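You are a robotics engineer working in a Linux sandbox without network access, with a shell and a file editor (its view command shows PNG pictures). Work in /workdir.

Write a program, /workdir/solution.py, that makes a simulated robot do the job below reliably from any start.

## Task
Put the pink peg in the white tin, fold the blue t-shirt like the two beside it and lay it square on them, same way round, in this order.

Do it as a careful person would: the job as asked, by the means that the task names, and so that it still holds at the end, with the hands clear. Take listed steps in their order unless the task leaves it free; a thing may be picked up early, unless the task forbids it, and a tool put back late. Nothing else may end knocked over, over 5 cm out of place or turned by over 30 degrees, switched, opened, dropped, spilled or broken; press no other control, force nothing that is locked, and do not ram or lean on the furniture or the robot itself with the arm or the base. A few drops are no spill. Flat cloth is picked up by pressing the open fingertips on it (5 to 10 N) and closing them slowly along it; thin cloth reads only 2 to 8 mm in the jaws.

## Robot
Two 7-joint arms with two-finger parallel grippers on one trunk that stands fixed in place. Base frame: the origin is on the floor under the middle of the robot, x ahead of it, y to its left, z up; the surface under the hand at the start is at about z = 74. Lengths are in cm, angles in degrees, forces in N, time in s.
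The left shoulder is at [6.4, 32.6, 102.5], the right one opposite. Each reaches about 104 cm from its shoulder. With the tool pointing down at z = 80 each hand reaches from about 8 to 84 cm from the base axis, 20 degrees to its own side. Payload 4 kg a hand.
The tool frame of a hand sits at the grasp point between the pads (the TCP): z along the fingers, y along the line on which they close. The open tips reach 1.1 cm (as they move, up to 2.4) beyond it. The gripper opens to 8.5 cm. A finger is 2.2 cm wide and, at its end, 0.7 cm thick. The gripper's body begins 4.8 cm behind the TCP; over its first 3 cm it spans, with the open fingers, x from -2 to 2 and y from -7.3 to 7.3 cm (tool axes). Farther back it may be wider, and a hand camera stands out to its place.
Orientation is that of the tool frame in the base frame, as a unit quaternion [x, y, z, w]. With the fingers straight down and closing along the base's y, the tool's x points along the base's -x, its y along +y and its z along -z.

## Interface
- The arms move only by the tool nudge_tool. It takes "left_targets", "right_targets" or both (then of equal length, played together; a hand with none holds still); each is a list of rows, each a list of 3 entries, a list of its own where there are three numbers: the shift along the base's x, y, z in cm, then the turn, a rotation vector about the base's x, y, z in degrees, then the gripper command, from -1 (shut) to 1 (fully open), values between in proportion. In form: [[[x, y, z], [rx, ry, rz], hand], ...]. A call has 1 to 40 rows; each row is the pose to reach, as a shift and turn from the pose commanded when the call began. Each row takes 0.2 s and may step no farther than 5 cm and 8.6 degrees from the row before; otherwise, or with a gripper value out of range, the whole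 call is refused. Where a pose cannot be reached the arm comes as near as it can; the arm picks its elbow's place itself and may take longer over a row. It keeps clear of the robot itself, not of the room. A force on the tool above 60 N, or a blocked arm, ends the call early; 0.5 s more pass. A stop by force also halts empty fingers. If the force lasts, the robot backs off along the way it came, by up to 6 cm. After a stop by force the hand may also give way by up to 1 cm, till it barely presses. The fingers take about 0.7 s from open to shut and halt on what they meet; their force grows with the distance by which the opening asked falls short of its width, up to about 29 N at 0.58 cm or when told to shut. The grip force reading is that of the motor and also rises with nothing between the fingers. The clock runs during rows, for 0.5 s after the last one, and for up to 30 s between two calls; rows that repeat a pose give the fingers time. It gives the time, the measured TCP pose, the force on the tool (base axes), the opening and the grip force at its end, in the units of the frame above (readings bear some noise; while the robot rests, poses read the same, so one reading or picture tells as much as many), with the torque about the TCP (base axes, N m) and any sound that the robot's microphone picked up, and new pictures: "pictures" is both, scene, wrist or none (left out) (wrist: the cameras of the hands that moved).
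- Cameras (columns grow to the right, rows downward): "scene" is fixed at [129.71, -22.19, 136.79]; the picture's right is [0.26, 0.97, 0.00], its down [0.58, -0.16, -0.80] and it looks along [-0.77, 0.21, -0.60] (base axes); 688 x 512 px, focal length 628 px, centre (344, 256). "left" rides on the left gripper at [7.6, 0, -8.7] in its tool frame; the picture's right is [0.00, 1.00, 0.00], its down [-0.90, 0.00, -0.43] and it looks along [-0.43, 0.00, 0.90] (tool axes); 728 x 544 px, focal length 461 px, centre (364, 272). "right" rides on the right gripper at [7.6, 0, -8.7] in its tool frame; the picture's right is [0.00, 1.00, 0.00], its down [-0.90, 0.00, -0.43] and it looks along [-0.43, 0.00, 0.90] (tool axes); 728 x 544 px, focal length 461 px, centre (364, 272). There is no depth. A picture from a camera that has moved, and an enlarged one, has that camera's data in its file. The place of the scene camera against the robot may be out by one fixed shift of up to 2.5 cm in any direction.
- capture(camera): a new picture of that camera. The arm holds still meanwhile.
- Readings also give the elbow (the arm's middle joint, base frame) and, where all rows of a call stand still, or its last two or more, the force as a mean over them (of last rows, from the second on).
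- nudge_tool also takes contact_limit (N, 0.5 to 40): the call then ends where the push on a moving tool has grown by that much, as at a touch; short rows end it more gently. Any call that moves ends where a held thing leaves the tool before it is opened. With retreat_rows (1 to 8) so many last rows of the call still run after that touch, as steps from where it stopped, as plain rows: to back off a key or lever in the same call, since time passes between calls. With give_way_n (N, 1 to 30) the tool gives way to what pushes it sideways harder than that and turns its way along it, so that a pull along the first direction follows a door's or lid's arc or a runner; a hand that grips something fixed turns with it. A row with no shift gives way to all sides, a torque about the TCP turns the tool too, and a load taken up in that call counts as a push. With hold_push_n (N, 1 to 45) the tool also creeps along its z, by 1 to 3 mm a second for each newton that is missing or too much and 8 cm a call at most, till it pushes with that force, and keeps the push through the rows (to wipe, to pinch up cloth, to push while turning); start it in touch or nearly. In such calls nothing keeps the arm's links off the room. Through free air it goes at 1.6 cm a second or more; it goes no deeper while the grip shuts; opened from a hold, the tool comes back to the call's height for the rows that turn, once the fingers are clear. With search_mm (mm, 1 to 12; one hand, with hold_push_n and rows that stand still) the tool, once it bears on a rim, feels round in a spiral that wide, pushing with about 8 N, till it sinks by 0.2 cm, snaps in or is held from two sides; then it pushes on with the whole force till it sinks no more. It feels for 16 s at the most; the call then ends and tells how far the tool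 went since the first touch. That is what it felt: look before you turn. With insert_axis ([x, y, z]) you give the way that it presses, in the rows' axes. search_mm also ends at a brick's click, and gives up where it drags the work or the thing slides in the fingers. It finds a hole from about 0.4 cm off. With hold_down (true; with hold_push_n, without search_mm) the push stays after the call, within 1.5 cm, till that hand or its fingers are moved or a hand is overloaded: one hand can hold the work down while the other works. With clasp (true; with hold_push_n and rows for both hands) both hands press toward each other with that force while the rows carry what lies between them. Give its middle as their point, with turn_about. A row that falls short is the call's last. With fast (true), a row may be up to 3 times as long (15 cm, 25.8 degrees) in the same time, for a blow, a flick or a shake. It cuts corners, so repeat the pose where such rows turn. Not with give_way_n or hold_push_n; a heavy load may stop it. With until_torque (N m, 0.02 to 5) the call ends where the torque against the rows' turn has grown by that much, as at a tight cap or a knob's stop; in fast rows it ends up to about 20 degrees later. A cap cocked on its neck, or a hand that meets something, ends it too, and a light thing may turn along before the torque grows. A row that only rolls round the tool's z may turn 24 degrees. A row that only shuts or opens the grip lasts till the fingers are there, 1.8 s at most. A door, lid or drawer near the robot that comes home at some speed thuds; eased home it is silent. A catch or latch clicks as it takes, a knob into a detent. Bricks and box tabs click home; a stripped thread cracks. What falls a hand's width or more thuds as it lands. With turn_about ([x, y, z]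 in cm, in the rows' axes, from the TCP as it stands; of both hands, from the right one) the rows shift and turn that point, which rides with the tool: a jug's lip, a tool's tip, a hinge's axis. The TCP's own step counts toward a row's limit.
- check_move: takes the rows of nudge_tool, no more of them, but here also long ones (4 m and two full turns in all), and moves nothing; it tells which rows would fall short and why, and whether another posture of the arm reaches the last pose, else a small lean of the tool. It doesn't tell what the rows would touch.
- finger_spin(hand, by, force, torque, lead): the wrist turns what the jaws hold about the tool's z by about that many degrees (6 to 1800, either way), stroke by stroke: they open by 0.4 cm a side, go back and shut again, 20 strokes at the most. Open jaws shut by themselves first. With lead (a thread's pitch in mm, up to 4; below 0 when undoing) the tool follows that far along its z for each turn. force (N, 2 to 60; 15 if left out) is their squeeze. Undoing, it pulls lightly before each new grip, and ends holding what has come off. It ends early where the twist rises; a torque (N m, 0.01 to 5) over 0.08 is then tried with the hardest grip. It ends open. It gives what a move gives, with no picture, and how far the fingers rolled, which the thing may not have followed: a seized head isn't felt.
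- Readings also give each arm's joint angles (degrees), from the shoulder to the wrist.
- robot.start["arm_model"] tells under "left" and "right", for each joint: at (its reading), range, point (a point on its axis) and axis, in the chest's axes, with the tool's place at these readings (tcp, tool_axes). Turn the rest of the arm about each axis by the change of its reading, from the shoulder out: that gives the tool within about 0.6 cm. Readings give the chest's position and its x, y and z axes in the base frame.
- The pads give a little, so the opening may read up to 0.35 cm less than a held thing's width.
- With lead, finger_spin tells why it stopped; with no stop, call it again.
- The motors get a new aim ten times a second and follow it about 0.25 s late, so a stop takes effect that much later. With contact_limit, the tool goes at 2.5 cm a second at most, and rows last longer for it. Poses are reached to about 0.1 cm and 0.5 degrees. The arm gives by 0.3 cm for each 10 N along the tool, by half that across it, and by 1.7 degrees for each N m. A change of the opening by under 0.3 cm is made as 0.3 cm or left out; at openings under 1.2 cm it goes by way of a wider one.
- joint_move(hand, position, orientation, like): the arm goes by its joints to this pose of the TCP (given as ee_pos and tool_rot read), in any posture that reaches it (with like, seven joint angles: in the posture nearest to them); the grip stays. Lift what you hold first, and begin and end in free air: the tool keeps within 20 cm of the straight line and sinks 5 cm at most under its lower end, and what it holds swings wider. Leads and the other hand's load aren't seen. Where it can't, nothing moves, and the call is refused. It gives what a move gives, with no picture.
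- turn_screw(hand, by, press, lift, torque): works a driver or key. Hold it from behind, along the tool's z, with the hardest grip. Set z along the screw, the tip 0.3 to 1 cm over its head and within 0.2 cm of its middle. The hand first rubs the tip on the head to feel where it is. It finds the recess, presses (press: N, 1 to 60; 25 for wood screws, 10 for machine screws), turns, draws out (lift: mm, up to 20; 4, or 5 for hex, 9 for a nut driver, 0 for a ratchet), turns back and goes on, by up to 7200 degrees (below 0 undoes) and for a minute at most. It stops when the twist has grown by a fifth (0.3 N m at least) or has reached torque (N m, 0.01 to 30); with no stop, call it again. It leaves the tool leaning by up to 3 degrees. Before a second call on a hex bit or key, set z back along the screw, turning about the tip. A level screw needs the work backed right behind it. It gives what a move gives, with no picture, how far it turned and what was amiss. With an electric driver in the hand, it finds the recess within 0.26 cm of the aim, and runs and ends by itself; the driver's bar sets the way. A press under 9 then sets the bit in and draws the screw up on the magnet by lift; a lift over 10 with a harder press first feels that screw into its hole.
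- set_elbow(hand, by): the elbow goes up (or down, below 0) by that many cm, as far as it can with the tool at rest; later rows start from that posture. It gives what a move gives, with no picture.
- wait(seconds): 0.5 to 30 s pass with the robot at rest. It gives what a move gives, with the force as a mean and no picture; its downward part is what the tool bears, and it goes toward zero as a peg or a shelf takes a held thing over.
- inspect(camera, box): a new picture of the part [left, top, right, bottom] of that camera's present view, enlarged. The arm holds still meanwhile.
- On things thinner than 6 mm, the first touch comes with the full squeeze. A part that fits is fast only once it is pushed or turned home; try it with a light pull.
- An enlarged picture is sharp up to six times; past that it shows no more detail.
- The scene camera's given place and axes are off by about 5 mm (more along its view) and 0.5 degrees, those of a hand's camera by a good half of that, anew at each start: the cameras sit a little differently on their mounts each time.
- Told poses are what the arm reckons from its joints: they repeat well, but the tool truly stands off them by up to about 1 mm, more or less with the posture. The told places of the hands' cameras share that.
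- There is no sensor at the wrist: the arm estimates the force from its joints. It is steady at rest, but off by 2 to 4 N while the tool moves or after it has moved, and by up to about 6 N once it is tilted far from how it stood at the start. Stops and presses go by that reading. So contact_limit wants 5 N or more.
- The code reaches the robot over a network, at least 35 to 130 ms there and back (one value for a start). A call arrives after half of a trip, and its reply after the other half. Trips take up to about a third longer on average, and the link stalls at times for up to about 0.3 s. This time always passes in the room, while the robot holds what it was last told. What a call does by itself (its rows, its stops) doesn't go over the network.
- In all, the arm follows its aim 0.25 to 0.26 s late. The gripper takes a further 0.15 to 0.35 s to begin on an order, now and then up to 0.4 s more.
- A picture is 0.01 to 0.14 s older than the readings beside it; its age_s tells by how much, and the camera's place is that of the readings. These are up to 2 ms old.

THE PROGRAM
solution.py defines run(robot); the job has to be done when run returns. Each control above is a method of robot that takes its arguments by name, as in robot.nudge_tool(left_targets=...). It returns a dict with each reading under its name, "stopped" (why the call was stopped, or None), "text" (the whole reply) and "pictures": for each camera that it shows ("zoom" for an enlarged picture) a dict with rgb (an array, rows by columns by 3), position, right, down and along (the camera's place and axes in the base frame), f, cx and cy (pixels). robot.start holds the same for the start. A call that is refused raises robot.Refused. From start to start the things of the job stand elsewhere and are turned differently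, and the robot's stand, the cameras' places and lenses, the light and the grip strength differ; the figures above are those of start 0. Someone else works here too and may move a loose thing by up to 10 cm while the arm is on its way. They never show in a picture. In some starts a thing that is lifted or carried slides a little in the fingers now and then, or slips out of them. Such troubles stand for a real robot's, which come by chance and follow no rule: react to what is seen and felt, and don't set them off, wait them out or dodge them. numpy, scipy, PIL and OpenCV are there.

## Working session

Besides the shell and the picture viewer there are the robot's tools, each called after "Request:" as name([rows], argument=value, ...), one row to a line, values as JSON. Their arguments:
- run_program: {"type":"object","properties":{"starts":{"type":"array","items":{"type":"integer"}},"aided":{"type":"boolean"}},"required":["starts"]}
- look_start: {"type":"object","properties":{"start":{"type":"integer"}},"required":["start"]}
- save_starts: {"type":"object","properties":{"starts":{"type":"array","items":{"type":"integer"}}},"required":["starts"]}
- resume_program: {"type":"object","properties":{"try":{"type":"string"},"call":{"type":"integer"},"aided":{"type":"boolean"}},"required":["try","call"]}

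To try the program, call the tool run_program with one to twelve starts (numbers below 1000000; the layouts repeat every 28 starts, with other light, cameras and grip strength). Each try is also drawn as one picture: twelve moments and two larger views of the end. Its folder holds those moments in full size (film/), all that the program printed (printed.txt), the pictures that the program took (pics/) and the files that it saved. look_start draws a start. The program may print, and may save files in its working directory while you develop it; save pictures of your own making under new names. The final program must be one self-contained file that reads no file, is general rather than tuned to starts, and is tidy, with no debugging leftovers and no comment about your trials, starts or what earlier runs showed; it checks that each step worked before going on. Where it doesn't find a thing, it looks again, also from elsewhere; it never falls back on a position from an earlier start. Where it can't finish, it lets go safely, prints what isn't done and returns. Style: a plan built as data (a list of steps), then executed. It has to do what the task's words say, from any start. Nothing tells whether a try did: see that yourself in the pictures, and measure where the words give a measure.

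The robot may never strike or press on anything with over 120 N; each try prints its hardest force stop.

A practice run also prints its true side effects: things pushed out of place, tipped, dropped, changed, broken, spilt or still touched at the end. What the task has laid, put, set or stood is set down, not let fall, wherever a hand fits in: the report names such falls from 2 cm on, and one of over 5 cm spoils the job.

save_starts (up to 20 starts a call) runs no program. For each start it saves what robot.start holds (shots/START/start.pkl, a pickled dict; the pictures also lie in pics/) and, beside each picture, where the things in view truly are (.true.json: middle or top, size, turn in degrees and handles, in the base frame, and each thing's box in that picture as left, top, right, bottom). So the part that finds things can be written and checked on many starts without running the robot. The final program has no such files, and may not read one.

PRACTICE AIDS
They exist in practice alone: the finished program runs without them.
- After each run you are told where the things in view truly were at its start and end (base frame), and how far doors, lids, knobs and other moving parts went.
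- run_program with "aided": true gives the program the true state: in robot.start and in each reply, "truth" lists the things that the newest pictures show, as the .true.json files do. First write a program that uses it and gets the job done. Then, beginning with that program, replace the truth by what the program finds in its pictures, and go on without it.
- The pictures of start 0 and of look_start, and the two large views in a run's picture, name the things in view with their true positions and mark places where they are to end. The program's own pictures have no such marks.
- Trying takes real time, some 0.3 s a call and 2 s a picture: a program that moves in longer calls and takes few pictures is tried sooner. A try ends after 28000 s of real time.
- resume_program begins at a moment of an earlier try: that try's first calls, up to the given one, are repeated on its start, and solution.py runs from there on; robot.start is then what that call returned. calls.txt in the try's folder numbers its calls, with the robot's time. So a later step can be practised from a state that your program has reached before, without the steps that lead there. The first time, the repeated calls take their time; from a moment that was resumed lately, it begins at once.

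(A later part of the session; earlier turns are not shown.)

Request:
run_program(starts=[39,45,41,34,56,57,60,61,63,65,71,72], aided=true)

```text
start 39: the program ran to its end; ended at 252 s after 125 calls; force stops 0; side effects: none; picture: runs/021_start39/film.png
truly, at the start (base frame, cm): pink peg middle [52.0, 33.2, 74.7], turned -168.0 degrees; pelota tin top [77.2, -24.5, 74.4], turned -90.0 degrees; blue t-shirt middle [60.4, 13.5, 75.0], its own corners (two of the hem, then the upper outer ends) [[52.5, 25.9, 74.2], [43.8, 5.0, 74.2], [68.2, -8.6, 74.3], [59.3, 31.6, 74.1]], the middle of its top edge [76.9, 16.5, 74.2], 58% lying open; folded red t-shirt middle [55.1, -22.2, 77.1], turned -88.0 degrees; folded yellow t-shirt middle [56.2, -21.7, 75.0], turned -90.0 degrees; wing nut middle [48.5, 56.3, 75.2], turned -90.0 degrees; wing nut middle [54.0, 56.3, 75.2], turned -90.0 degrees; white tin middle [77.2, -24.5, 75.5], turned -90.0 degrees; buffer middle [42.9, 56.7, 74.6], turned -90.0 degrees; wing nut middle [59.5, 56.3, 75.2], turned -90.0 degrees; buffer middle [37.7, 56.7, 74.6], turned -90.0 degrees; buffer middle [32.5, 56.7, 74.6], turned -90.0 degrees
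truly, at the end (base frame, cm): pink peg middle [76.6, -24.1, 75.1], turned -91.0 degrees; pelota tin top [77.2, -24.5, 74.4], turned -90.0 degrees; blue t-shirt middle [54.4, -22.7, 79.3], its own corners (two of the hem, then the upper outer ends) [[64.0, -16.2, 79.4], [62.3, -21.9, 78.7], [54.5, -17.8, 80.3], [57.2, -24.7, 79.2]], the middle of its top edge [64.7, -22.7, 78.3], 27% lying open; wing nut middle [48.5, 56.3, 75.2], turned -90.0 degrees; wing nut middle [54.0, 56.3, 75.2], turned -90.0 degrees; buffer middle [42.9, 56.7, 74.6], turned -90.0 degrees; buffer middle [37.7, 56.7, 74.6], turned -90.0 degrees; wing nut middle [59.5, 56.3, 75.2], turned -90.0 degrees; buffer middle [32.5, 56.7, 74.6], turned -90.0 degrees; folded red t-shirt middle [55.1, -22.2, 77.1], turned -88.0 degrees; folded yellow t-shirt middle [56.2, -21.7, 75.0], turned -90.0 degrees
Done: the peg is in the tin and the folded t-shirt lies on the pile.

start 45: the program ran to its end; ended at 272 s after 125 calls; force stops 0; side effects: none; picture: runs/021_start45/film.png
truly, at the start (base frame, cm): pink peg middle [49.1, 36.6, 74.7], turned -92.0 degrees; pelota tin top [72.2, -24.5, 74.4], turned -90.0 degrees; blue t-shirt middle [56.2, 16.8, 75.0], its own corners (two of the hem, then the upper outer ends) [[48.3, 29.2, 74.2], [39.4, 8.4, 74.2], [63.8, -5.4, 74.3], [55.2, 34.9, 74.1]], the middle of its top edge [72.6, 19.6, 74.2], 58% lying open; wing nut middle [49.0, 56.3, 75.2], turned -90.0 degrees; wing nut middle [54.5, 56.3, 75.2], turned -90.0 degrees; wing nut middle [43.5, 56.3, 75.2], turned -90.0 degrees; folded red t-shirt middle [51.4, -24.5, 77.1], turned -89.0 degrees; buffer middle [37.9, 56.7, 74.6], turned -90.0 degrees; folded yellow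 t-shirt middle [52.4, -24.1, 75.0], turned -92.0 degrees; buffer middle [32.7, 56.7, 74.6], turned -90.0 degrees; buffer middle [27.5, 56.7, 74.6], turned -90.0 degrees; drum head middle [52.5, 70.0, 75.1], turned -90.0 degrees
truly, at the end (base frame, cm): pink peg middle [72.2, -24.6, 75.1], turned -89.0 degrees; pelota tin top [72.2, -24.5, 74.4], turned -90.0 degrees; blue t-shirt middle [51.1, -24.7, 79.3], its own corners (two of the hem, then the upper outer ends) [[59.9, -21.5, 79.1], [59.9, -25.3, 78.8], [51.8, -19.2, 79.7], [54.6, -25.8, 78.8]], the middle of its top edge [61.1, -25.4, 78.7], 25% lying open; wing nut middle [49.0, 56.3, 75.2], turned -90.0 degrees; wing nut middle [43.5, 56.3, 75.2], turned -90.0 degrees; wing nut middle [54.5, 56.3, 75.2], turned -90.0 degrees; buffer middle [37.9, 56.7, 74.6], turned -90.0 degrees; buffer middle [32.7, 56.7, 74.6], turned -90.0 degrees; buffer middle [27.5, 56.7, 74.6], turned -90.0 degrees; folded red t-shirt middle [51.4, -24.5, 77.1], turned -89.0 degrees; folded yellow t-shirt middle [52.4, -24.1, 75.0], turned -92.0 degrees
Done: the peg is in the tin and the folded t-shirt lies on the pile.

start 41: the program ran to its end; ended at 261 s after 125 calls; force stops 0; side effects: none; picture: runs/021_start41/film.png
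truly, at the start (base frame, cm): pink peg middle [46.5, 33.4, 74.7], turned 143.0 degrees; pelota tin top [72.2, -34.5, 74.4], turned -90.0 degrees; blue t-shirt middle [62.1, 7.1, 75.0], its own corners (two of the hem, then the upper outer ends) [[54.3, 19.6, 74.2], [45.3, -1.1, 74.2], [69.5, -15.1, 74.3], [61.3, 25.3, 74.1]], the middle of its top edge [78.5, 9.8, 74.2], 58% lying open; folded red t-shirt middle [49.7, -31.4, 77.1], turned -88.0 degrees; folded yellow t-shirt middle [50.7, -30.9, 75.0], turned -91.0 degrees; wing nut middle [54.5, 46.3, 75.2], turned -90.0 degrees; wing nut middle [49.0, 46.3, 75.2], turned -90.0 degrees; wing nut middle [43.5, 46.3, 75.2], turned -90.0 degrees; buffer middle [37.9, 46.7, 74.6], turned -90.0 degrees; white tin middle [72.2, -34.5, 75.5], turned -90.0 degrees; buffer middle [32.7, 46.7, 74.6], turned -90.0 degrees; drum head middle [52.5, 60.0, 75.1], turned -90.0 degrees; buffer middle [27.5, 46.7, 74.6], turned -90.0 degrees; bearing ring middle [32.5, 59.0, 75.0], turned -90.0 degrees
truly, at the end (base frame, cm): pink peg middle [72.0, -34.2, 75.1], turned -90.0 degrees; pelota tin top [72.2, -34.5, 74.4], turned -90.0 degrees; blue t-shirt middle [49.0, -30.6, 79.3], its own corners (two of the hem, then the upper outer ends) [[58.4, -28.1, 78.7], [57.4, -31.1, 78.9], [50.7, -24.9, 80.1], [52.1, -26.5, 79.5]], the middle of its top edge [59.1, -31.0, 78.5], 25% lying open; wing nut middle [49.0, 46.3, 75.2], turned -90.0 degrees; wing nut middle [43.5, 46.3, 75.2], turned -90.0 degrees; wing nut middle [54.5, 46.3, 75.2], turned -90.0 degrees; buffer middle [37.9, 46.7, 74.6], turned -90.0 degrees; buffer middle [32.7, 46.7, 74.6], turned -90.0 degrees; buffer middle [27.5, 46.7, 74.6], turned -90.0 degrees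; drum head middle [52.5, 60.0, 75.1], turned -90.0 degrees; bearing ring middle [32.5, 59.0, 75.0], turned -90.0 degrees; folded red t-shirt middle [49.7, -31.4, 77.1], turned -88.0 degrees; folded yellow t-shirt middle [50.7, -30.9, 75.0], turned -91.0 degrees
Done: the peg is in the tin and the folded t-shirt lies on the pile.

start 34: the program ran to its end; ended at 251 s after 127 calls; force stops 0; side effects: none; picture: runs/021_start34/film.png
truly, at the start (base frame, cm): pink peg middle [61.1, 40.1, 74.7], turned -5.0 degrees; pelota tin top [77.2, -24.5, 74.4], turned -90.0 degrees; blue t-shirt middle [67.5, 13.3, 75.0], its own corners (two of the hem, then the upper outer ends) [[58.5, 25.0, 74.2], [51.7, 3.4, 74.2], [77.2, -8.0, 74.3], [64.9, 31.3, 74.1]], the middle of its top edge [83.6, 17.7, 74.2], 58% lying open; folded red t-shirt middle [55.1, -25.9, 77.1], turned -93.0 degrees; folded yellow t-shirt middle [56.1, -25.9, 75.0], turned -96.0 degrees; wing nut middle [48.5, 56.3, 75.2], turned -90.0 degrees; wing nut middle [54.0, 56.3, 75.2], turned -90.0 degrees; wing nut middle [59.5, 56.3, 75.2], turned -90.0 degrees; buffer middle [42.9, 56.7, 74.6], turned -90.0 degrees; buffer middle [37.7, 56.7, 74.6], turned -90.0 degrees; buffer middle [32.5, 56.7, 74.6], turned -90.0 degrees
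truly, at the end (base frame, cm): pink peg middle [76.6, -24.3, 75.1], turned 91.0 degrees; pelota tin top [77.2, -24.5, 74.4], turned -90.0 degrees; blue t-shirt middle [54.6, -25.8, 79.3], its own corners (two of the hem, then the upper outer ends) [[64.2, -23.3, 79.1], [63.4, -29.0, 78.8], [55.4, -20.6, 80.3], [56.7, -27.7, 78.7]], the middle of its top edge [64.7, -25.1, 80.1], 26% lying open; wing nut middle [48.5, 56.3, 75.2], turned -90.0 degrees; wing nut middle [54.0, 56.3, 75.2], turned -90.0 degrees; buffer middle [42.9, 56.7, 74.6], turned -90.0 degrees; buffer middle [37.7, 56.7, 74.6], turned -90.0 degrees; wing nut middle [59.5, 56.3, 75.2], turned -90.0 degrees; buffer middle [32.5, 56.7, 74.6], turned -90.0 degrees; folded red t-shirt middle [55.1, -25.9, 77.1], turned -93.0 degrees; folded yellow t-shirt middle [56.1, -25.9, 75.0], turned -96.0 degrees
Done: the peg is in the tin and the folded t-shirt lies on the pile.

start 56: the program ran to its end; ended at 247 s after 127 calls; force stops 0; side effects: none; picture: runs/021_start56/film.png
truly, at the start (base frame, cm): pink peg middle [51.6, 33.5, 74.7], turned -164.0 degrees; pelota tin top [77.2, -29.5, 74.4], turned -90.0 degrees; blue t-shirt middle [68.8, 7.7, 75.0], its own corners (two of the hem, then the upper outer ends) [[61.5, 20.6, 74.2], [51.6, 0.2, 74.2], [75.3, -14.8, 74.3], [68.7, 25.9, 74.1]], the middle of its top edge [85.3, 9.8, 74.2], 58% lying open; folded red t-shirt middle [54.2, -27.7, 77.1], turned -91.0 degrees; folded yellow t-shirt middle [55.2, -27.5, 75.0], turned -94.0 degrees; white tin middle [77.2, -29.5, 75.5], turned -90.0 degrees; wing nut middle [48.5, 51.3, 75.2], turned -90.0 degrees; wing nut middle [54.0, 51.3, 75.2], turned -90.0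 degrees; buffer middle [42.9, 51.7, 74.6], turned -90.0 degrees; wing nut middle [59.5, 51.3, 75.2], turned -90.0 degrees; buffer middle [37.7, 51.7, 74.6], turned -90.0 degrees; buffer middle [32.5, 51.7, 74.6], turned -90.0 degrees
truly, at the end (base frame, cm): pink peg middle [76.7, -29.5, 75.1], turned -93.0 degrees; pelota tin top [77.2, -29.5, 74.4], turned -90.0 degrees; blue t-shirt middle [53.6, -27.0, 79.4], its own corners (two of the hem, then the upper outer ends) [[62.2, -24.0, 79.3], [61.1, -27.9, 78.9], [56.0, -22.7, 81.4], [57.0, -29.8, 79.2]], the middle of its top edge [64.3, -27.7, 78.3], 26% lying open; wing nut middle [48.5, 51.3, 75.2], turned -90.0 degrees; wing nut middle [54.0, 51.3, 75.2], turned -90.0 degrees; buffer middle [42.9, 51.7, 74.6], turned -90.0 degrees; buffer middle [37.7, 51.7, 74.6], turned -90.0 degrees; wing nut middle [59.5, 51.3, 75.2], turned -90.0 degrees; buffer middle [32.5, 51.7, 74.6], turned -90.0 degrees; bearing ring middle [37.5, 64.0, 75.0], turned -90.0 degrees; folded red t-shirt middle [54.2, -27.7, 77.1], turned -91.0 degrees; drum head middle [57.5, 65.0, 75.1], turned -90.0 degrees; folded yellow t-shirt middle [55.2, -27.5, 75.0], turned -94.0 degrees
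Done: the peg is in the tin and the folded t-shirt lies on the pile.

start 57: the program ran to its end; ended at 255 s after 125 calls; force stops 0; side effects: none; picture: runs/021_start57/film.png
truly, at the start (base frame, cm): pink peg middle [61.0, 29.7, 74.7], turned 101.0 degrees; pelota tin top [77.2, -34.5, 74.4], turned -90.0 degrees; blue t-shirt middle [61.4, 8.2, 75.0], its own corners (two of the hem, then the upper outer ends) [[52.8, 20.1, 74.2], [45.2, -1.2, 74.2], [70.3, -13.5, 74.3], [59.4, 26.2, 74.1]], the middle of its top edge [77.7, 12.0, 74.2], 58% lying open; folded red t-shirt middle [54.1, -35.2, 77.1], turned -90.0 degrees; wing nut middle [48.5, 46.3, 75.2], turned -90.0 degrees; wing nut middle [54.0, 46.3, 75.2], turned -90.0 degrees; folded yellow t-shirt middle [55.1, -34.9, 75.0], turned -92.0 degrees; buffer middle [42.9, 46.7, 74.6], turned -90.0 degrees; wing nut middle [59.5, 46.3, 75.2], turned -90.0 degrees
truly, at the end (base frame, cm): pink peg middle [77.0, -34.4, 75.1], turned -92.0 degrees; pelota tin top [77.2, -34.5, 74.4], turned -90.0 degrees; blue t-shirt middle [53.1, -34.9, 79.4], its own corners (two of the hem, then the upper outer ends) [[63.0, -33.1, 78.6], [62.0, -36.2, 78.8], [53.9, -29.1, 80.5], [54.7, -31.6, 78.9]], the middle of its top edge [63.6, -34.8, 78.8], 25% lying open; folded red t-shirt middle [54.1, -35.2, 77.1], turned -90.0 degrees; folded yellow t-shirt middle [55.1, -34.9, 75.0], turned -92.0 degrees
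Done: the peg is in the tin and the folded t-shirt lies on the pile.

start 60: the program ran to its end; ended at 260 s after 127 calls; force stops 0; side effects: none; picture: runs/021_start60/film.png
truly, at the start (base frame, cm): pink peg middle [53.3, 32.2, 74.7], turned -61.0 degrees; pelota tin top [77.2, -29.5, 74.4], turned -90.0 degrees; blue t-shirt middle [70.3, 8.2, 75.0], its own corners (two of the hem, then the upper outer ends) [[64.1, 21.5, 74.2], [52.7, 1.9, 74.2], [75.2, -14.7, 74.3], [71.6, 26.3, 74.1]], the middle of its top edge [87.0, 9.0, 74.2], 58% lying open; folded red t-shirt middle [54.7, -27.6, 77.1], turned -88.0 degrees; folded yellow t-shirt middle [55.7, -27.1, 75.0], turned -90.0 degrees; wing nut middle [48.5, 51.3, 75.2], turned -90.0 degrees; wing nut middle [54.0, 51.3, 75.2], turned -90.0 degrees; buffer middle [42.9, 51.7, 74.6], turned -90.0 degrees; wing nut middle [59.5, 51.3, 75.2], turned -90.0 degrees; buffer middle [37.7, 51.7, 74.6], turned -90.0 degrees
truly, at the end (base frame, cm): pink peg middle [76.9, -29.7, 75.1], turned 92.0 degrees; pelota tin top [77.2, -29.5, 74.4], turned -90.0 degrees; blue t-shirt middle [53.7, -27.3, 79.3], its own corners (two of the hem, then the upper outer ends) [[61.8, -24.1, 78.7], [64.4, -29.8, 78.9], [50.9, -22.2, 80.3], [54.5, -27.2, 78.6]], the middle of its top edge [63.2, -27.1, 78.7], 26% lying open; wing nut middle [48.5, 51.3, 75.2], turned -90.0 degrees; wing nut middle [54.0, 51.3, 75.2], turned -90.0 degrees; buffer middle [42.9, 51.7, 74.6], turned -90.0 degrees; buffer middle [37.7, 51.7, 74.6], turned -90.0 degrees; wing nut middle [59.5, 51.3, 75.2], turned -90.0 degrees; bearing ring middle [37.5, 64.0, 75.0], turned -90.0 degrees; folded red t-shirt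 middle [54.7, -27.6, 77.1], turned -88.0 degrees; drum head middle [57.5, 65.0, 75.1], turned -90.0 degrees; folded yellow t-shirt middle [55.7, -27.1, 75.0], turned -90.0 degrees
Done: the peg is in the tin and the folded t-shirt lies on the pile.

start 61: the program ran to its end; ended at 266 s after 127 calls; force stops 0; side effects: none; picture: runs/021_start61/film.png
truly, at the start (base frame, cm): pink peg middle [58.1, 32.8, 74.7], turned 160.0 degrees; pelota tin top [77.2, -29.5, 74.4], turned -90.0 degrees; blue t-shirt middle [67.0, 12.4, 75.0], its own corners (two of the hem, then the upper outer ends) [[59.0, 24.8, 74.2], [50.4, 3.8, 74.2], [74.9, -9.7, 74.3], [65.9, 30.5, 74.1]], the middle of its top edge [83.4, 15.4, 74.2], 58% lying open; folded red t-shirt middle [56.2, -31.4, 77.1], turned -88.0 degrees; folded yellow t-shirt middle [57.2, -30.9, 75.0], turned -90.0 degrees; wing nut middle [48.5, 51.3, 75.2], turned -90.0 degrees; wing nut middle [54.0, 51.3, 75.2], turned -90.0 degrees; buffer middle [42.9, 51.7, 74.6], turned -90.0 degrees; buffer middle [37.7, 51.7, 74.6], turned -90.0 degrees; wing nut middle [59.5, 51.3, 75.2], turned -90.0 degrees; buffer middle [32.5, 51.7, 74.6], turned -90.0 degrees; white tin middle [77.2, -29.5, 75.5], turned -90.0 degrees
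truly, at the end (base frame, cm): pink peg middle [77.2, -29.5, 75.1], turned -89.0 degrees; pelota tin top [77.2, -29.5, 74.4], turned -90.0 degrees; blue t-shirt middle [55.0, -31.3, 79.3], its own corners (two of the hem, then the upper outer ends) [[63.3, -27.6, 79.3], [62.6, -31.6, 78.7], [54.7, -25.6, 80.0], [57.0, -31.0, 78.6]], the middle of its top edge [65.5, -30.8, 78.5], 26% lying open; wing nut middle [48.5, 51.3, 75.2], turned -90.0 degrees; wing nut middle [54.0, 51.3, 75.2], turned -90.0 degrees; buffer middle [42.9, 51.7, 74.6], turned -90.0 degrees; buffer middle [37.7, 51.7, 74.6], turned -90.0 degrees; buffer middle [32.5, 51.7, 74.6], turned -90.0 degrees; folded red t-shirt middle [56.2, -31.4, 77.1], turned -88.0 degrees; folded yellow t-shirt middle [57.2, -30.9, 75.0], turned -90.0 degrees
Done: the peg is in the tin and the folded t-shirt lies on the pile.

start 63: the program ran to its end; ended at 280 s after 137 calls; force stops 0; side effects: none; picture: runs/021_start63/film.png
truly, at the start (base frame, cm): pink peg middle [51.5, 37.2, 74.7], turned 138.0 degrees; pelota tin top [72.2, -29.5, 74.4], turned -90.0 degrees; blue t-shirt middle [56.6, 11.2, 75.0], its own corners (two of the hem, then the upper outer ends) [[48.8, 23.7, 74.2], [39.8, 2.9, 74.2], [64.0, -11.0, 74.3], [55.7, 29.4, 74.1]], the middle of its top edge [73.0, 13.9, 74.2], 58% lying open; folded red t-shirt middle [50.4, -27.6, 77.1], turned -87.0 degrees; folded yellow t-shirt middle [51.4, -27.0, 75.0], turned -90.0 degrees; wing nut middle [43.5, 51.3, 75.2], turned -90.0 degrees; wing nut middle [49.0, 51.3, 75.2], turned -90.0 degrees; wing nut middle [54.5, 51.3, 75.2], turned -90.0 degrees; buffer middle [37.9, 51.7, 74.6], turned -90.0 degrees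; buffer middle [32.7, 51.7, 74.6], turned -90.0 degrees; buffer middle [27.5, 51.7, 74.6], turned -90.0 degrees; white tin middle [72.2, -29.5, 75.5], turned -90.0 degrees
truly, at the end (base frame, cm): pink peg middle [71.9, -29.4, 75.1], turned -90.0 degrees; pelota tin top [72.2, -29.5, 74.4], turned -90.0 degrees; blue t-shirt middle [49.8, -26.7, 79.3], its own corners (two of the hem, then the upper outer ends) [[59.2, -23.2, 78.3], [57.5, -28.4, 79.3], [50.4, -21.2, 80.3], [51.4, -30.3, 79.1]], the middle of its top edge [59.5, -27.3, 78.7], 26% lying open; wing nut middle [49.0, 51.3, 75.2], turned -90.0 degrees; wing nut middle [43.5, 51.3, 75.2], turned -90.0 degrees; wing nut middle [54.5, 51.3, 75.2], turned -90.0 degrees; buffer middle [37.9, 51.7, 74.6], turned -90.0 degrees; buffer middle [32.7, 51.7, 74.6], turned -90.0 degrees; buffer middle [27.5, 51.7, 74.6], turned -90.0 degrees; drum head middle [52.5, 65.0, 75.1], turned -90.0 degrees; folded red t-shirt middle [50.4, -27.6, 77.1], turned -87.0 degrees; bearing ring middle [32.5, 64.0, 75.0], turned -90.0 degrees; folded yellow t-shirt middle [51.4, -27.0, 75.0], turned -90.0 degrees
Setback: the fingers did not close on the peg
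Done: the peg is in the tin and the folded t-shirt lies on the pile.

start 65: the program ran to its end; ended at 257 s after 125 calls; force stops 0; side effects: none; picture: runs/021_start65/film.png
truly, at the start (base frame, cm): pink peg middle [44.4, 35.5, 74.7], turned 174.0 degrees; pelota tin top [72.2, -24.5, 74.4], turned -90.0 degrees; blue t-shirt middle [54.5, 13.2, 75.0], its own corners (two of the hem, then the upper outer ends) [[48.0, 26.4, 74.2], [37.0, 6.6, 74.2], [59.7, -9.6, 74.3], [55.5, 31.4, 74.1]], the middle of its top edge [71.2, 14.3, 74.2], 58% lying open; folded red t-shirt middle [52.1, -25.1, 77.1], turned -86.0 degrees; folded yellow t-shirt middle [53.3, -24.5, 75.0], turned -89.0 degrees; wing nut middle [54.5, 56.3, 75.2], turned -90.0 degrees; wing nut middle [49.0, 56.3, 75.2], turned -90.0 degrees; wing nut middle [43.5, 56.3, 75.2], turned -90.0 degrees; white tin middle [72.2, -24.5, 75.5], turned -90.0 degrees; buffer middle [37.9, 56.7, 74.6], turned -90.0 degrees; drum head middle [52.5, 70.0, 75.1], turned -90.0 degrees
truly, at the end (base frame, cm): pink peg middle [72.3, -24.7, 75.1], turned -91.0 degrees; pelota tin top [72.2, -24.5, 74.4], turned -90.0 degrees; blue t-shirt middle [51.3, -24.2, 79.3], its own corners (two of the hem, then the upper outer ends) [[61.0, -22.3, 78.9], [61.5, -26.3, 78.6], [51.5, -18.2, 80.1], [50.8, -21.2, 79.4]], the middle of its top edge [61.6, -23.1, 78.8], 25% lying open; wing nut middle [49.0, 56.3, 75.2], turned -90.0 degrees; wing nut middle [43.5, 56.3, 75.2], turned -90.0 degrees; wing nut middle [54.5, 56.3, 75.2], turned -90.0 degrees; buffer middle [37.9, 56.7, 74.6], turned -90.0 degrees; buffer middle [32.7, 56.7, 74.6], turned -90.0 degrees; buffer middle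 [27.5, 56.7, 74.6], turned -90.0 degrees; folded red t-shirt middle [52.1, -25.1, 77.1], turned -86.0 degrees; folded yellow t-shirt middle [53.3, -24.5, 75.0], turned -89.0 degrees
Done: the peg is in the tin and the folded t-shirt lies on the pile.

start 71: the program ran to its end; ended at 254 s after 127 calls; force stops 0; side effects: none; picture: runs/021_start71/film.png
truly, at the start (base frame, cm): pink peg middle [58.0, 41.5, 74.7], turned 139.0 degrees; pelota tin top [72.2, -19.5, 74.4], turned -90.0 degrees; blue t-shirt middle [58.7, 22.8, 75.1], its own corners (two of the hem, then the upper outer ends) [[52.4, 36.1, 74.2], [40.9, 16.7, 74.2], [63.3, -0.2, 74.3], [60.0, 40.5, 76.0]], the middle of its top edge [75.4, 23.4, 74.2], 58% lying open; wing nut middle [54.5, 61.3, 75.2], turned -90.0 degrees; folded red t-shirt middle [49.9, -18.4, 77.1], turned -94.0 degrees; wing nut middle [49.0, 61.3, 75.2], turned -90.0 degrees; folded yellow t-shirt middle [50.9, -18.4, 75.0], turned -96.0 degrees; wing nut middle [43.5, 61.3, 75.2], turned -90.0 degrees; buffer middle [37.9, 61.7, 74.6], turned -90.0 degrees; buffer middle [32.7, 61.7, 74.6], turned -90.0 degrees; drum head middle [52.5, 75.0, 75.1], turned -90.0 degrees; buffer middle [27.5, 61.7, 74.6], turned -90.0 degrees
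truly, at the end (base frame, cm): pink peg middle [71.8, -19.4, 75.1], turned -91.0 degrees; pelota tin top [72.2, -19.5, 74.4], turned -90.0 degrees; blue t-shirt middle [49.3, -17.7, 79.4], its own corners (two of the hem, then the upper outer ends) [[58.2, -15.0, 78.8], [57.1, -18.5, 78.8], [51.1, -13.3, 80.5], [53.3, -15.8, 79.6]], the middle of its top edge [59.4, -18.5, 78.3], 26% lying open; wing nut middle [49.0, 61.3, 75.2], turned -90.0 degrees; wing nut middle [43.5, 61.3, 75.2], turned -90.0 degrees; wing nut middle [54.5, 61.3, 75.2], turned -90.0 degrees; buffer middle [37.9, 61.7, 74.6], turned -90.0 degrees; buffer middle [32.7, 61.7, 74.6], turned -90.0 degrees; folded red t-shirt middle [49.9, -18.4, 77.1], turned -94.0 degrees; buffer middle [27.5, 61.7, 74.6], turned -90.0 degrees; folded yellow t-shirt middle [50.9, -18.4, 75.0], turned -96.0 degrees
Done: the peg is in the tin and the folded t-shirt lies on the pile.

start 72: the program ran to its end; ended at 263 s after 125 calls; force stops 0; side effects: none; picture: runs/021_start72/film.png
truly, at the start (base frame, cm): pink peg middle [56.1, 36.2, 74.7], turned 125.0 degrees; pelota tin top [77.2, -29.5, 74.4], turned -90.0 degrees; blue t-shirt middle [64.1, 9.9, 75.0], its own corners (two of the hem, then the upper outer ends) [[53.8, 20.4, 74.2], [49.5, -1.9, 74.2], [76.2, -10.2, 74.3], [59.3, 27.4, 74.1]], the middle of its top edge [79.6, 16.1, 74.2], 58% lying open; wing nut middle [54.0, 51.3, 75.2], turned -90.0 degrees; wing nut middle [59.5, 51.3, 75.2], turned -90.0 degrees; wing nut middle [48.5, 51.3, 75.2], turned -90.0 degrees; buffer middle [42.9, 51.7, 74.6], turned -90.0 degrees; folded red t-shirt middle [55.7, -28.7, 77.1], turned -94.0 degrees; buffer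 middle [37.7, 51.7, 74.6], turned -90.0 degrees; folded yellow t-shirt middle [56.7, -28.8, 75.0], turned -96.0 degrees; buffer middle [32.5, 51.7, 74.6], turned -90.0 degrees; drum head middle [57.5, 65.0, 75.1], turned -90.0 degrees; bearing ring middle [37.5, 64.0, 75.0], turned -90.0 degrees
truly, at the end (base frame, cm): pink peg middle [76.9, -29.6, 75.1], turned -89.0 degrees; pelota tin top [77.2, -29.5, 74.4], turned -90.0 degrees; blue t-shirt middle [55.4, -28.8, 79.3], its own corners (two of the hem, then the upper outer ends) [[66.3, -24.6, 78.9], [63.6, -30.5, 78.7], [54.9, -24.4, 80.2], [56.8, -30.9, 79.1]], the middle of its top edge [65.2, -30.2, 79.3], 25% lying open; wing nut middle [48.5, 51.3, 75.2], turned -90.0 degrees; wing nut middle [54.0, 51.3, 75.2], turned -90.0 degrees; buffer middle [42.9, 51.7, 74.6], turned -90.0 degrees; buffer middle [37.7, 51.7, 74.6], turned -90.0 degrees; wing nut middle [59.5, 51.3, 75.2], turned -90.0 degrees; buffer middle [32.5, 51.7, 74.6], turned -90.0 degrees; bearing ring middle [37.5, 64.0, 75.0], turned -90.0 degrees; folded red t-shirt middle [55.7, -28.7, 77.1], turned -94.0 degrees; drum head middle [57.5, 65.0, 75.1], turned -90.0 degrees; folded yellow t-shirt middle [56.7, -28.8, 75.0], turned -96.0 degrees
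Done: the peg is in the tin and the folded t-shirt lies on the pile.
```

```bash
cd /workdir && python dev/sm.py 021; RES=.08 python dev/st.py 021 4
```

```text
# 34 {}
   c1 [0.28, 0.2] z76.8 hem [-1.5 25. ] tip [30.3 34.6] top 42.3 collar 1.6 15.5 line 103.1 vmin -0.3 
   c2 [0.24, 0.24] z77.4 width [17.7 18.2] head 102.7 v -9.2 9.3 u -2.5 42.3 
   c3 [0.36, 0.32] z78.8 width [18. 18.6] head 102.3 v -9.5 9.4 u -0.4 20.5 
   ends [-0.3 -0.3] inner 0.3 spread 0.3 bites 6.7 6.4 c4 [0.64, 0.71] held [[1.7, 7.0], [1.7, -7.1]] behind 0.0 z81.2 edges [-0.1 0.9 0.9 1.3] pile [-2.5 21.3 17.4] 
   
   TRUE centre [-0.5, -0.1] neck [9.5, -1.3] corners [[-11.0, -7.8], [-8.7, 9.7], [10.3, 8.2], [8.1, -10.0]] zc 79.3
# 39 {}
   c1 [0.36, 0.36] z76.7 hem [-1.7 23.9] tip [29.9 34.1] top 42.3 collar 1.6 14.9 line 102.4 vmin -0.3 
   c2 [0.29, 0.22] z77.1 width [18.2 18.5] head 101.3 v -9.4 9.8 u -2.5 42.1 
   c3 [0.61, 0.32] z77.9 width [18.9 19.2] head 103.9 v -9.6 10.1 u -1.3 20.7 
   ends [-0.7 0.4] inner 0.6 spread 0.7 bites 8.5 5.6 c4 [0.72, 0.79] held [[2.1, 6.8], [2.1, -7.7]] behind 0.0 z81.3 edges [-0.3 0.2 0.1 1.8] pile [ 3.2 21.5 17.7] 
   
   TRUE centre [-0.7, 0.5] neck [9.6, 0.8] corners [[-9.3, -9.0], [-9.6, 10.5], [9.6, 8.8], [9.4, -8.9]] zc 79.3
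# 41 {}
   c1 [0.41, 0.67] z76.6 hem [-2.4 23.9] tip [29.8 34.2] top 41.8 collar 1.5 15.2 line 102.9 vmin -0.4 
   c2 [0.37, 0.22] z77.2 width [17.9 18.7] head 101.7 v -9.5 9.4 u -2.7 41.4 
   c3 [0.3, 0.37] z77.7 width [18. 18.9] head 103.5 v -9.5 9.8 u -1.6 20.4 
   ends [-0.9 -0.2] inner 0.3 spread 0.0 bites 7.5 5.3 c4 [0.93, 0.85] held [[1.4, 6.7], [1.4, -7.4]] behind 0.0 z81.3 edges [-0.3 0.1 1.3 -0. ] pile [ 1.3 21.5 17.6] 
   
   TRUE centre [-0.7, -0.8] neck [9.4, -0.1] corners [[-9.0, -10.7], [-10.7, 8.0], [9.1, 8.7], [9.4, -9.3]] zc 79.3
# 45 {}
   c1 [0.35, 0.38] z76.6 hem [-2.2 23.4] tip [28.9 34.5] top 41.9 collar 2.1 15.4 line 102.9 vmin -0.4 
   c2 [0.35, 0.29] z76.7 width [17.9 18.8] head 100.8 v -9.5 9.6 u -2.1 41.6 
   c3 [0.38, 0.45] z77.8 width [18.1 18.7] head 101.8 v -9.6 9.8 u -1.2 19.8 
   ends [-0.8 -0.3] inner 0.3 spread 0.1 bites 7.5 5.8 c4 [0.7, 0.83] held [[1.5, 6.7], [1.5, -7.3]] behind 0.0 z81.0 edges [-0.8 0.2 0.5 1.3] pile [ 1.5 21.7 17.9] 
   
   TRUE centre [-0.3, 0.2] neck [9.7, 1.1] corners [[-9.1, -9.5], [-9.3, 9.9], [10.0, 8.3], [9.7, -8.7]] zc 79.3
# 56 {tilt3=7}
   c1 [0.36, 0.36] z76.7 hem [-2.6 23.5] tip [29.3 33.9] top 41.7 collar 1.3 14.8 line 103.3 vmin -0.2 
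   c2 [0.23, 0.33] z76.7 width [17.9 18.6] head 101.8 v -9.3 9.5 u -3.1 41.5 
   c3 [0.44, 0.36] z77.4 width [17.6 18.2] head 103.5 v -9.5 9.4 u -3.2 19.6 
   ends [-1.6 -2.7] inner 0.3 spread 0.0 bites 7.4 8.5 c4 [0.88, 0.72] held [[0.6, 6.5], [0.6, -6.2]] behind 0.0 z81.8 edges [-0. 0.9 1.3 -0.2] pile [-1. 21.4 17.6] 
   
   TRUE centre [-0.6, -0.7] neck [10.1, -0.2] corners [[-10.6, 8.2], [10.3, 8.5], [9.8, -9.1], [-9.8, -10.2]] zc 79.4
# 57 {tilt3=7}
   c1 [0.49, 0.27] z76.3 hem [-1.3 25.2] tip [31.8 35.1] top 42.6 collar 2.7 15.6 line 102.7 vmin -0.3 
   c2 [0.23, 0.3] z76.5 width [18.1 17.6] head 102.0 v -9.1 9.1 u -1.8 42.7 
   c3 [0.42, 0.42] z78.6 width [17.3 18.1] head 101.6 v -9.1 9.2 u -1.5 20.2 
   ends [-0.6 -0.2] inner 0.3 spread 0.0 bites 6.8 5.6 c4 [0.84, 0.72] held [[1.5, 6.6], [1.5, -6.9]] behind 0.0 z81.5 edges [-0.2 0.2 0.4 0.3] pile [ 0.8 21.3 17.6] 
   
   TRUE centre [-1.0, -0.3] neck [9.5, -0.4] corners [[-9.6, -9.2], [-10.0, 9.0], [9.5, 7.9], [9.2, -8.5]] zc 79.4
# 60 {rdir3=-107}
   c1 [0.36, 0.2] z76.6 hem [-0. 25.4] tip [32.2 33.8] top 42.9 collar 1.4 14.6 line 101.4 vmin -0.2 
   c2 [0.4, 0.23] z76.7 width [18.3 17.4] head 101.4 v -9.1 9.1 u -1.6 42.8 
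   c3 [0.6, 0.33] z78.0 width [17.8 18.4] head 99.8 v -9.4 9.3 u -1.1 20.5 
   ends [-0.4 -1. ] inner 0.3 spread 0.0 bites 5.6 7.7 c4 [0.68, 0.6] held [[1.4, 7.2], [1.4, -6.5]] behind 0.0 z81.4 edges [-0.3 0.4 0.8 0.9] pile [ 2.1 21.6 17.8] 
   
   TRUE centre [-1.0, -0.3] neck [8.5, -0.2] corners [[-10.0, -9.4], [-9.4, 9.5], [11.0, 7.7], [8.1, -9.7]] zc 79.3
# 61 {rdir3=-107}
   c1 [0.37, 0.24] z76.6 hem [-1.5 24.6] tip [30.9 34. ] top 42.1 collar 1.3 14.9 line 101.9 vmin -0.2 
   c2 [0.37, 0.27] z76.8 width [18.5 18.3] head 101.5 v -9.4 9.4 u -2.3 41.8 
   c3 [0.27, 0.37] z77.9 width [18.1 18.8] head 101.9 v -9.7 9.7 u -2.5 20.0 
   ends [-0.5 -1.8] inner 0.3 spread 0.0 bites 5.3 8.5 c4 [0.68, 0.71] held [[1.1, 7.4], [1.1, -6.5]] behind 0.0 z81.1 edges [0.2 0.5 0.4 1.7] pile [ 2.6 21.7 17.9] 
   
   TRUE centre [-1.2, -0.1] neck [9.3, -0.3] corners [[-10.9, -8.9], [-9.2, 10.4], [10.5, 7.0], [8.1, -9.4]] zc 79.3
# 63 {h3=2.2}
   !! p1 SETBACK Setback('the fingers did not close on the peg')
   c1 [0.36, 0.36] z76.6 hem [-2.2 24.2] tip [29.9 35. ] top 42.1 collar 1.9 15.9 line 103.2 vmin -0.3 
   c2 [0.36, 0.24] z77.3 width [18.5 18.9] head 102.0 v -9.6 9.6 u -2.4 41.9 
   c3 [0.68, 0.41] z77.6 width [17.9 19.2] head 102.8 v -9.8 10.0 u -1.4 20.4 
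   ends [-1. 0.2] inner 0.3 spread 0.0 bites 8.1 5.0 c4 [0.95, 0.83] held [[1.5, 6.5], [1.5, -7.4]] behind 0.0 z81.3 edges [-0.3 0.1 2.2 -0.1] pile [ 2.1 21.6 17.7] 
   
   TRUE centre [-0.6, -0.9] neck [9.1, 0.2] corners [[-10.1, 8.2], [9.3, 7.7], [9.7, -9.4], [-8.1, -11.2]] zc 79.3
# 65 {h3=2.2, arc3=0.7}
   ! 24 p1 STOP stopped in row 4 (left hand): the force on the tool changed by as much as was asked; the commanded pose now lies on
   c1 [0.32, 0.32] z76.7 hem [-1. 25.7] tip [31.7 35. ] top 42.8 collar 2.0 15.7 line 101.9 vmin -0.4 
   c2 [0.21, 0.32] z77.3 width [17.8 18.3] head 101.8 v -9.4 9.2 u -2.1 42.6 
   c3 [0.48, 0.44] z77.9 width [17.6 18.3] head 101.8 v -9.3 9.6 u -0.9 20.7 
   ends [-0.2 -0.1] inner 0.5 spread 0.0 bites 6.3 5.9 c4 [0.71, 0.76] held [[1.7, 6.8], [1.7, -7.0]] behind 0.0 z81.2 edges [-0.6 0.3 1. -0.3] pile [ 4. 21.9 18. ] 
   
   TRUE centre [-0.7, -1.0] neck [9.6, -1.3] corners [[-9.8, -10.0], [-9.4, 8.5], [9.2, 8.1], [9.6, -9.6]] zc 79.3
# 71 {arc3=0.9}
   c1 [0.48, 0.48] z76.3 hem [-1.5 23.8] tip [30.2 34.4] top 42.2 collar 1.8 15.1 line 101.9 vmin -0.4 
   c2 [0.24, 0.24] z76.9 width [18. 18.6] head 100.7 v -9.6 9.4 u -1.8 42.0 
   c3 [0.24, 0.35] z77.8 width [17.7 19. ] head 102.1 v -9.7 10.0 u -1.7 19.8 
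   ends [-0.9 -0.3] inner 0.3 spread 0.0 bites 7.5 5.4 c4 [0.96, 0.67] held [[1.4, 6.5], [1.4, -7.2]] behind 0.0 z81.5 edges [-0.1 0.2 1.4 -0. ] pile [-3.1 21.6 17.6] 
   
   TRUE centre [-0.6, -0.7] neck [9.5, -0.6] corners [[-10.4, 8.4], [9.4, 7.6], [9.5, -9.7], [-9.1, -10.0]] zc 79.4
# 72 {dl=8.7, sl1=2.0, hem1=-3.4}
   ! 24 p1 STOP stopped in row 4 (left hand): the force on the tool changed by as much as was asked; the commanded pose now lies on
   c1 [0.41, 0.31] z76.6 hem [-4.2 22.6] tip [27.5 35.2] top 41.5 collar 2.7 15.9 line 106.4 vmin -0.3 
   c2 [0.24, 0.29] z76.8 width [17.7 20. ] head 104.3 v -9.7 10.2 u -4.2 40.9 
   c3 [0.31, 0.31] z78.8 width [18. 19.1] head 106.5 v -9.8 10.0 u -1.7 20.1 
   ends [-1.6 -0.5] inner 0.3 spread 0.2 bites 8.5 5.9 c4 [0.72, 0.79] held [[1.3, 6.4], [1.3, -7.2]] behind 0.0 z81.6 edges [-1. 0.2 0.9 1.3] pile [-2.8 21.7 17.7] 
   
   TRUE centre [-0.3, 0.1] neck [9.6, 0.8] corners [[-9.6, 9.5], [10.1, 8.1], [10.5, -8.2], [-8.9, -9.4]] zc 79.3
```

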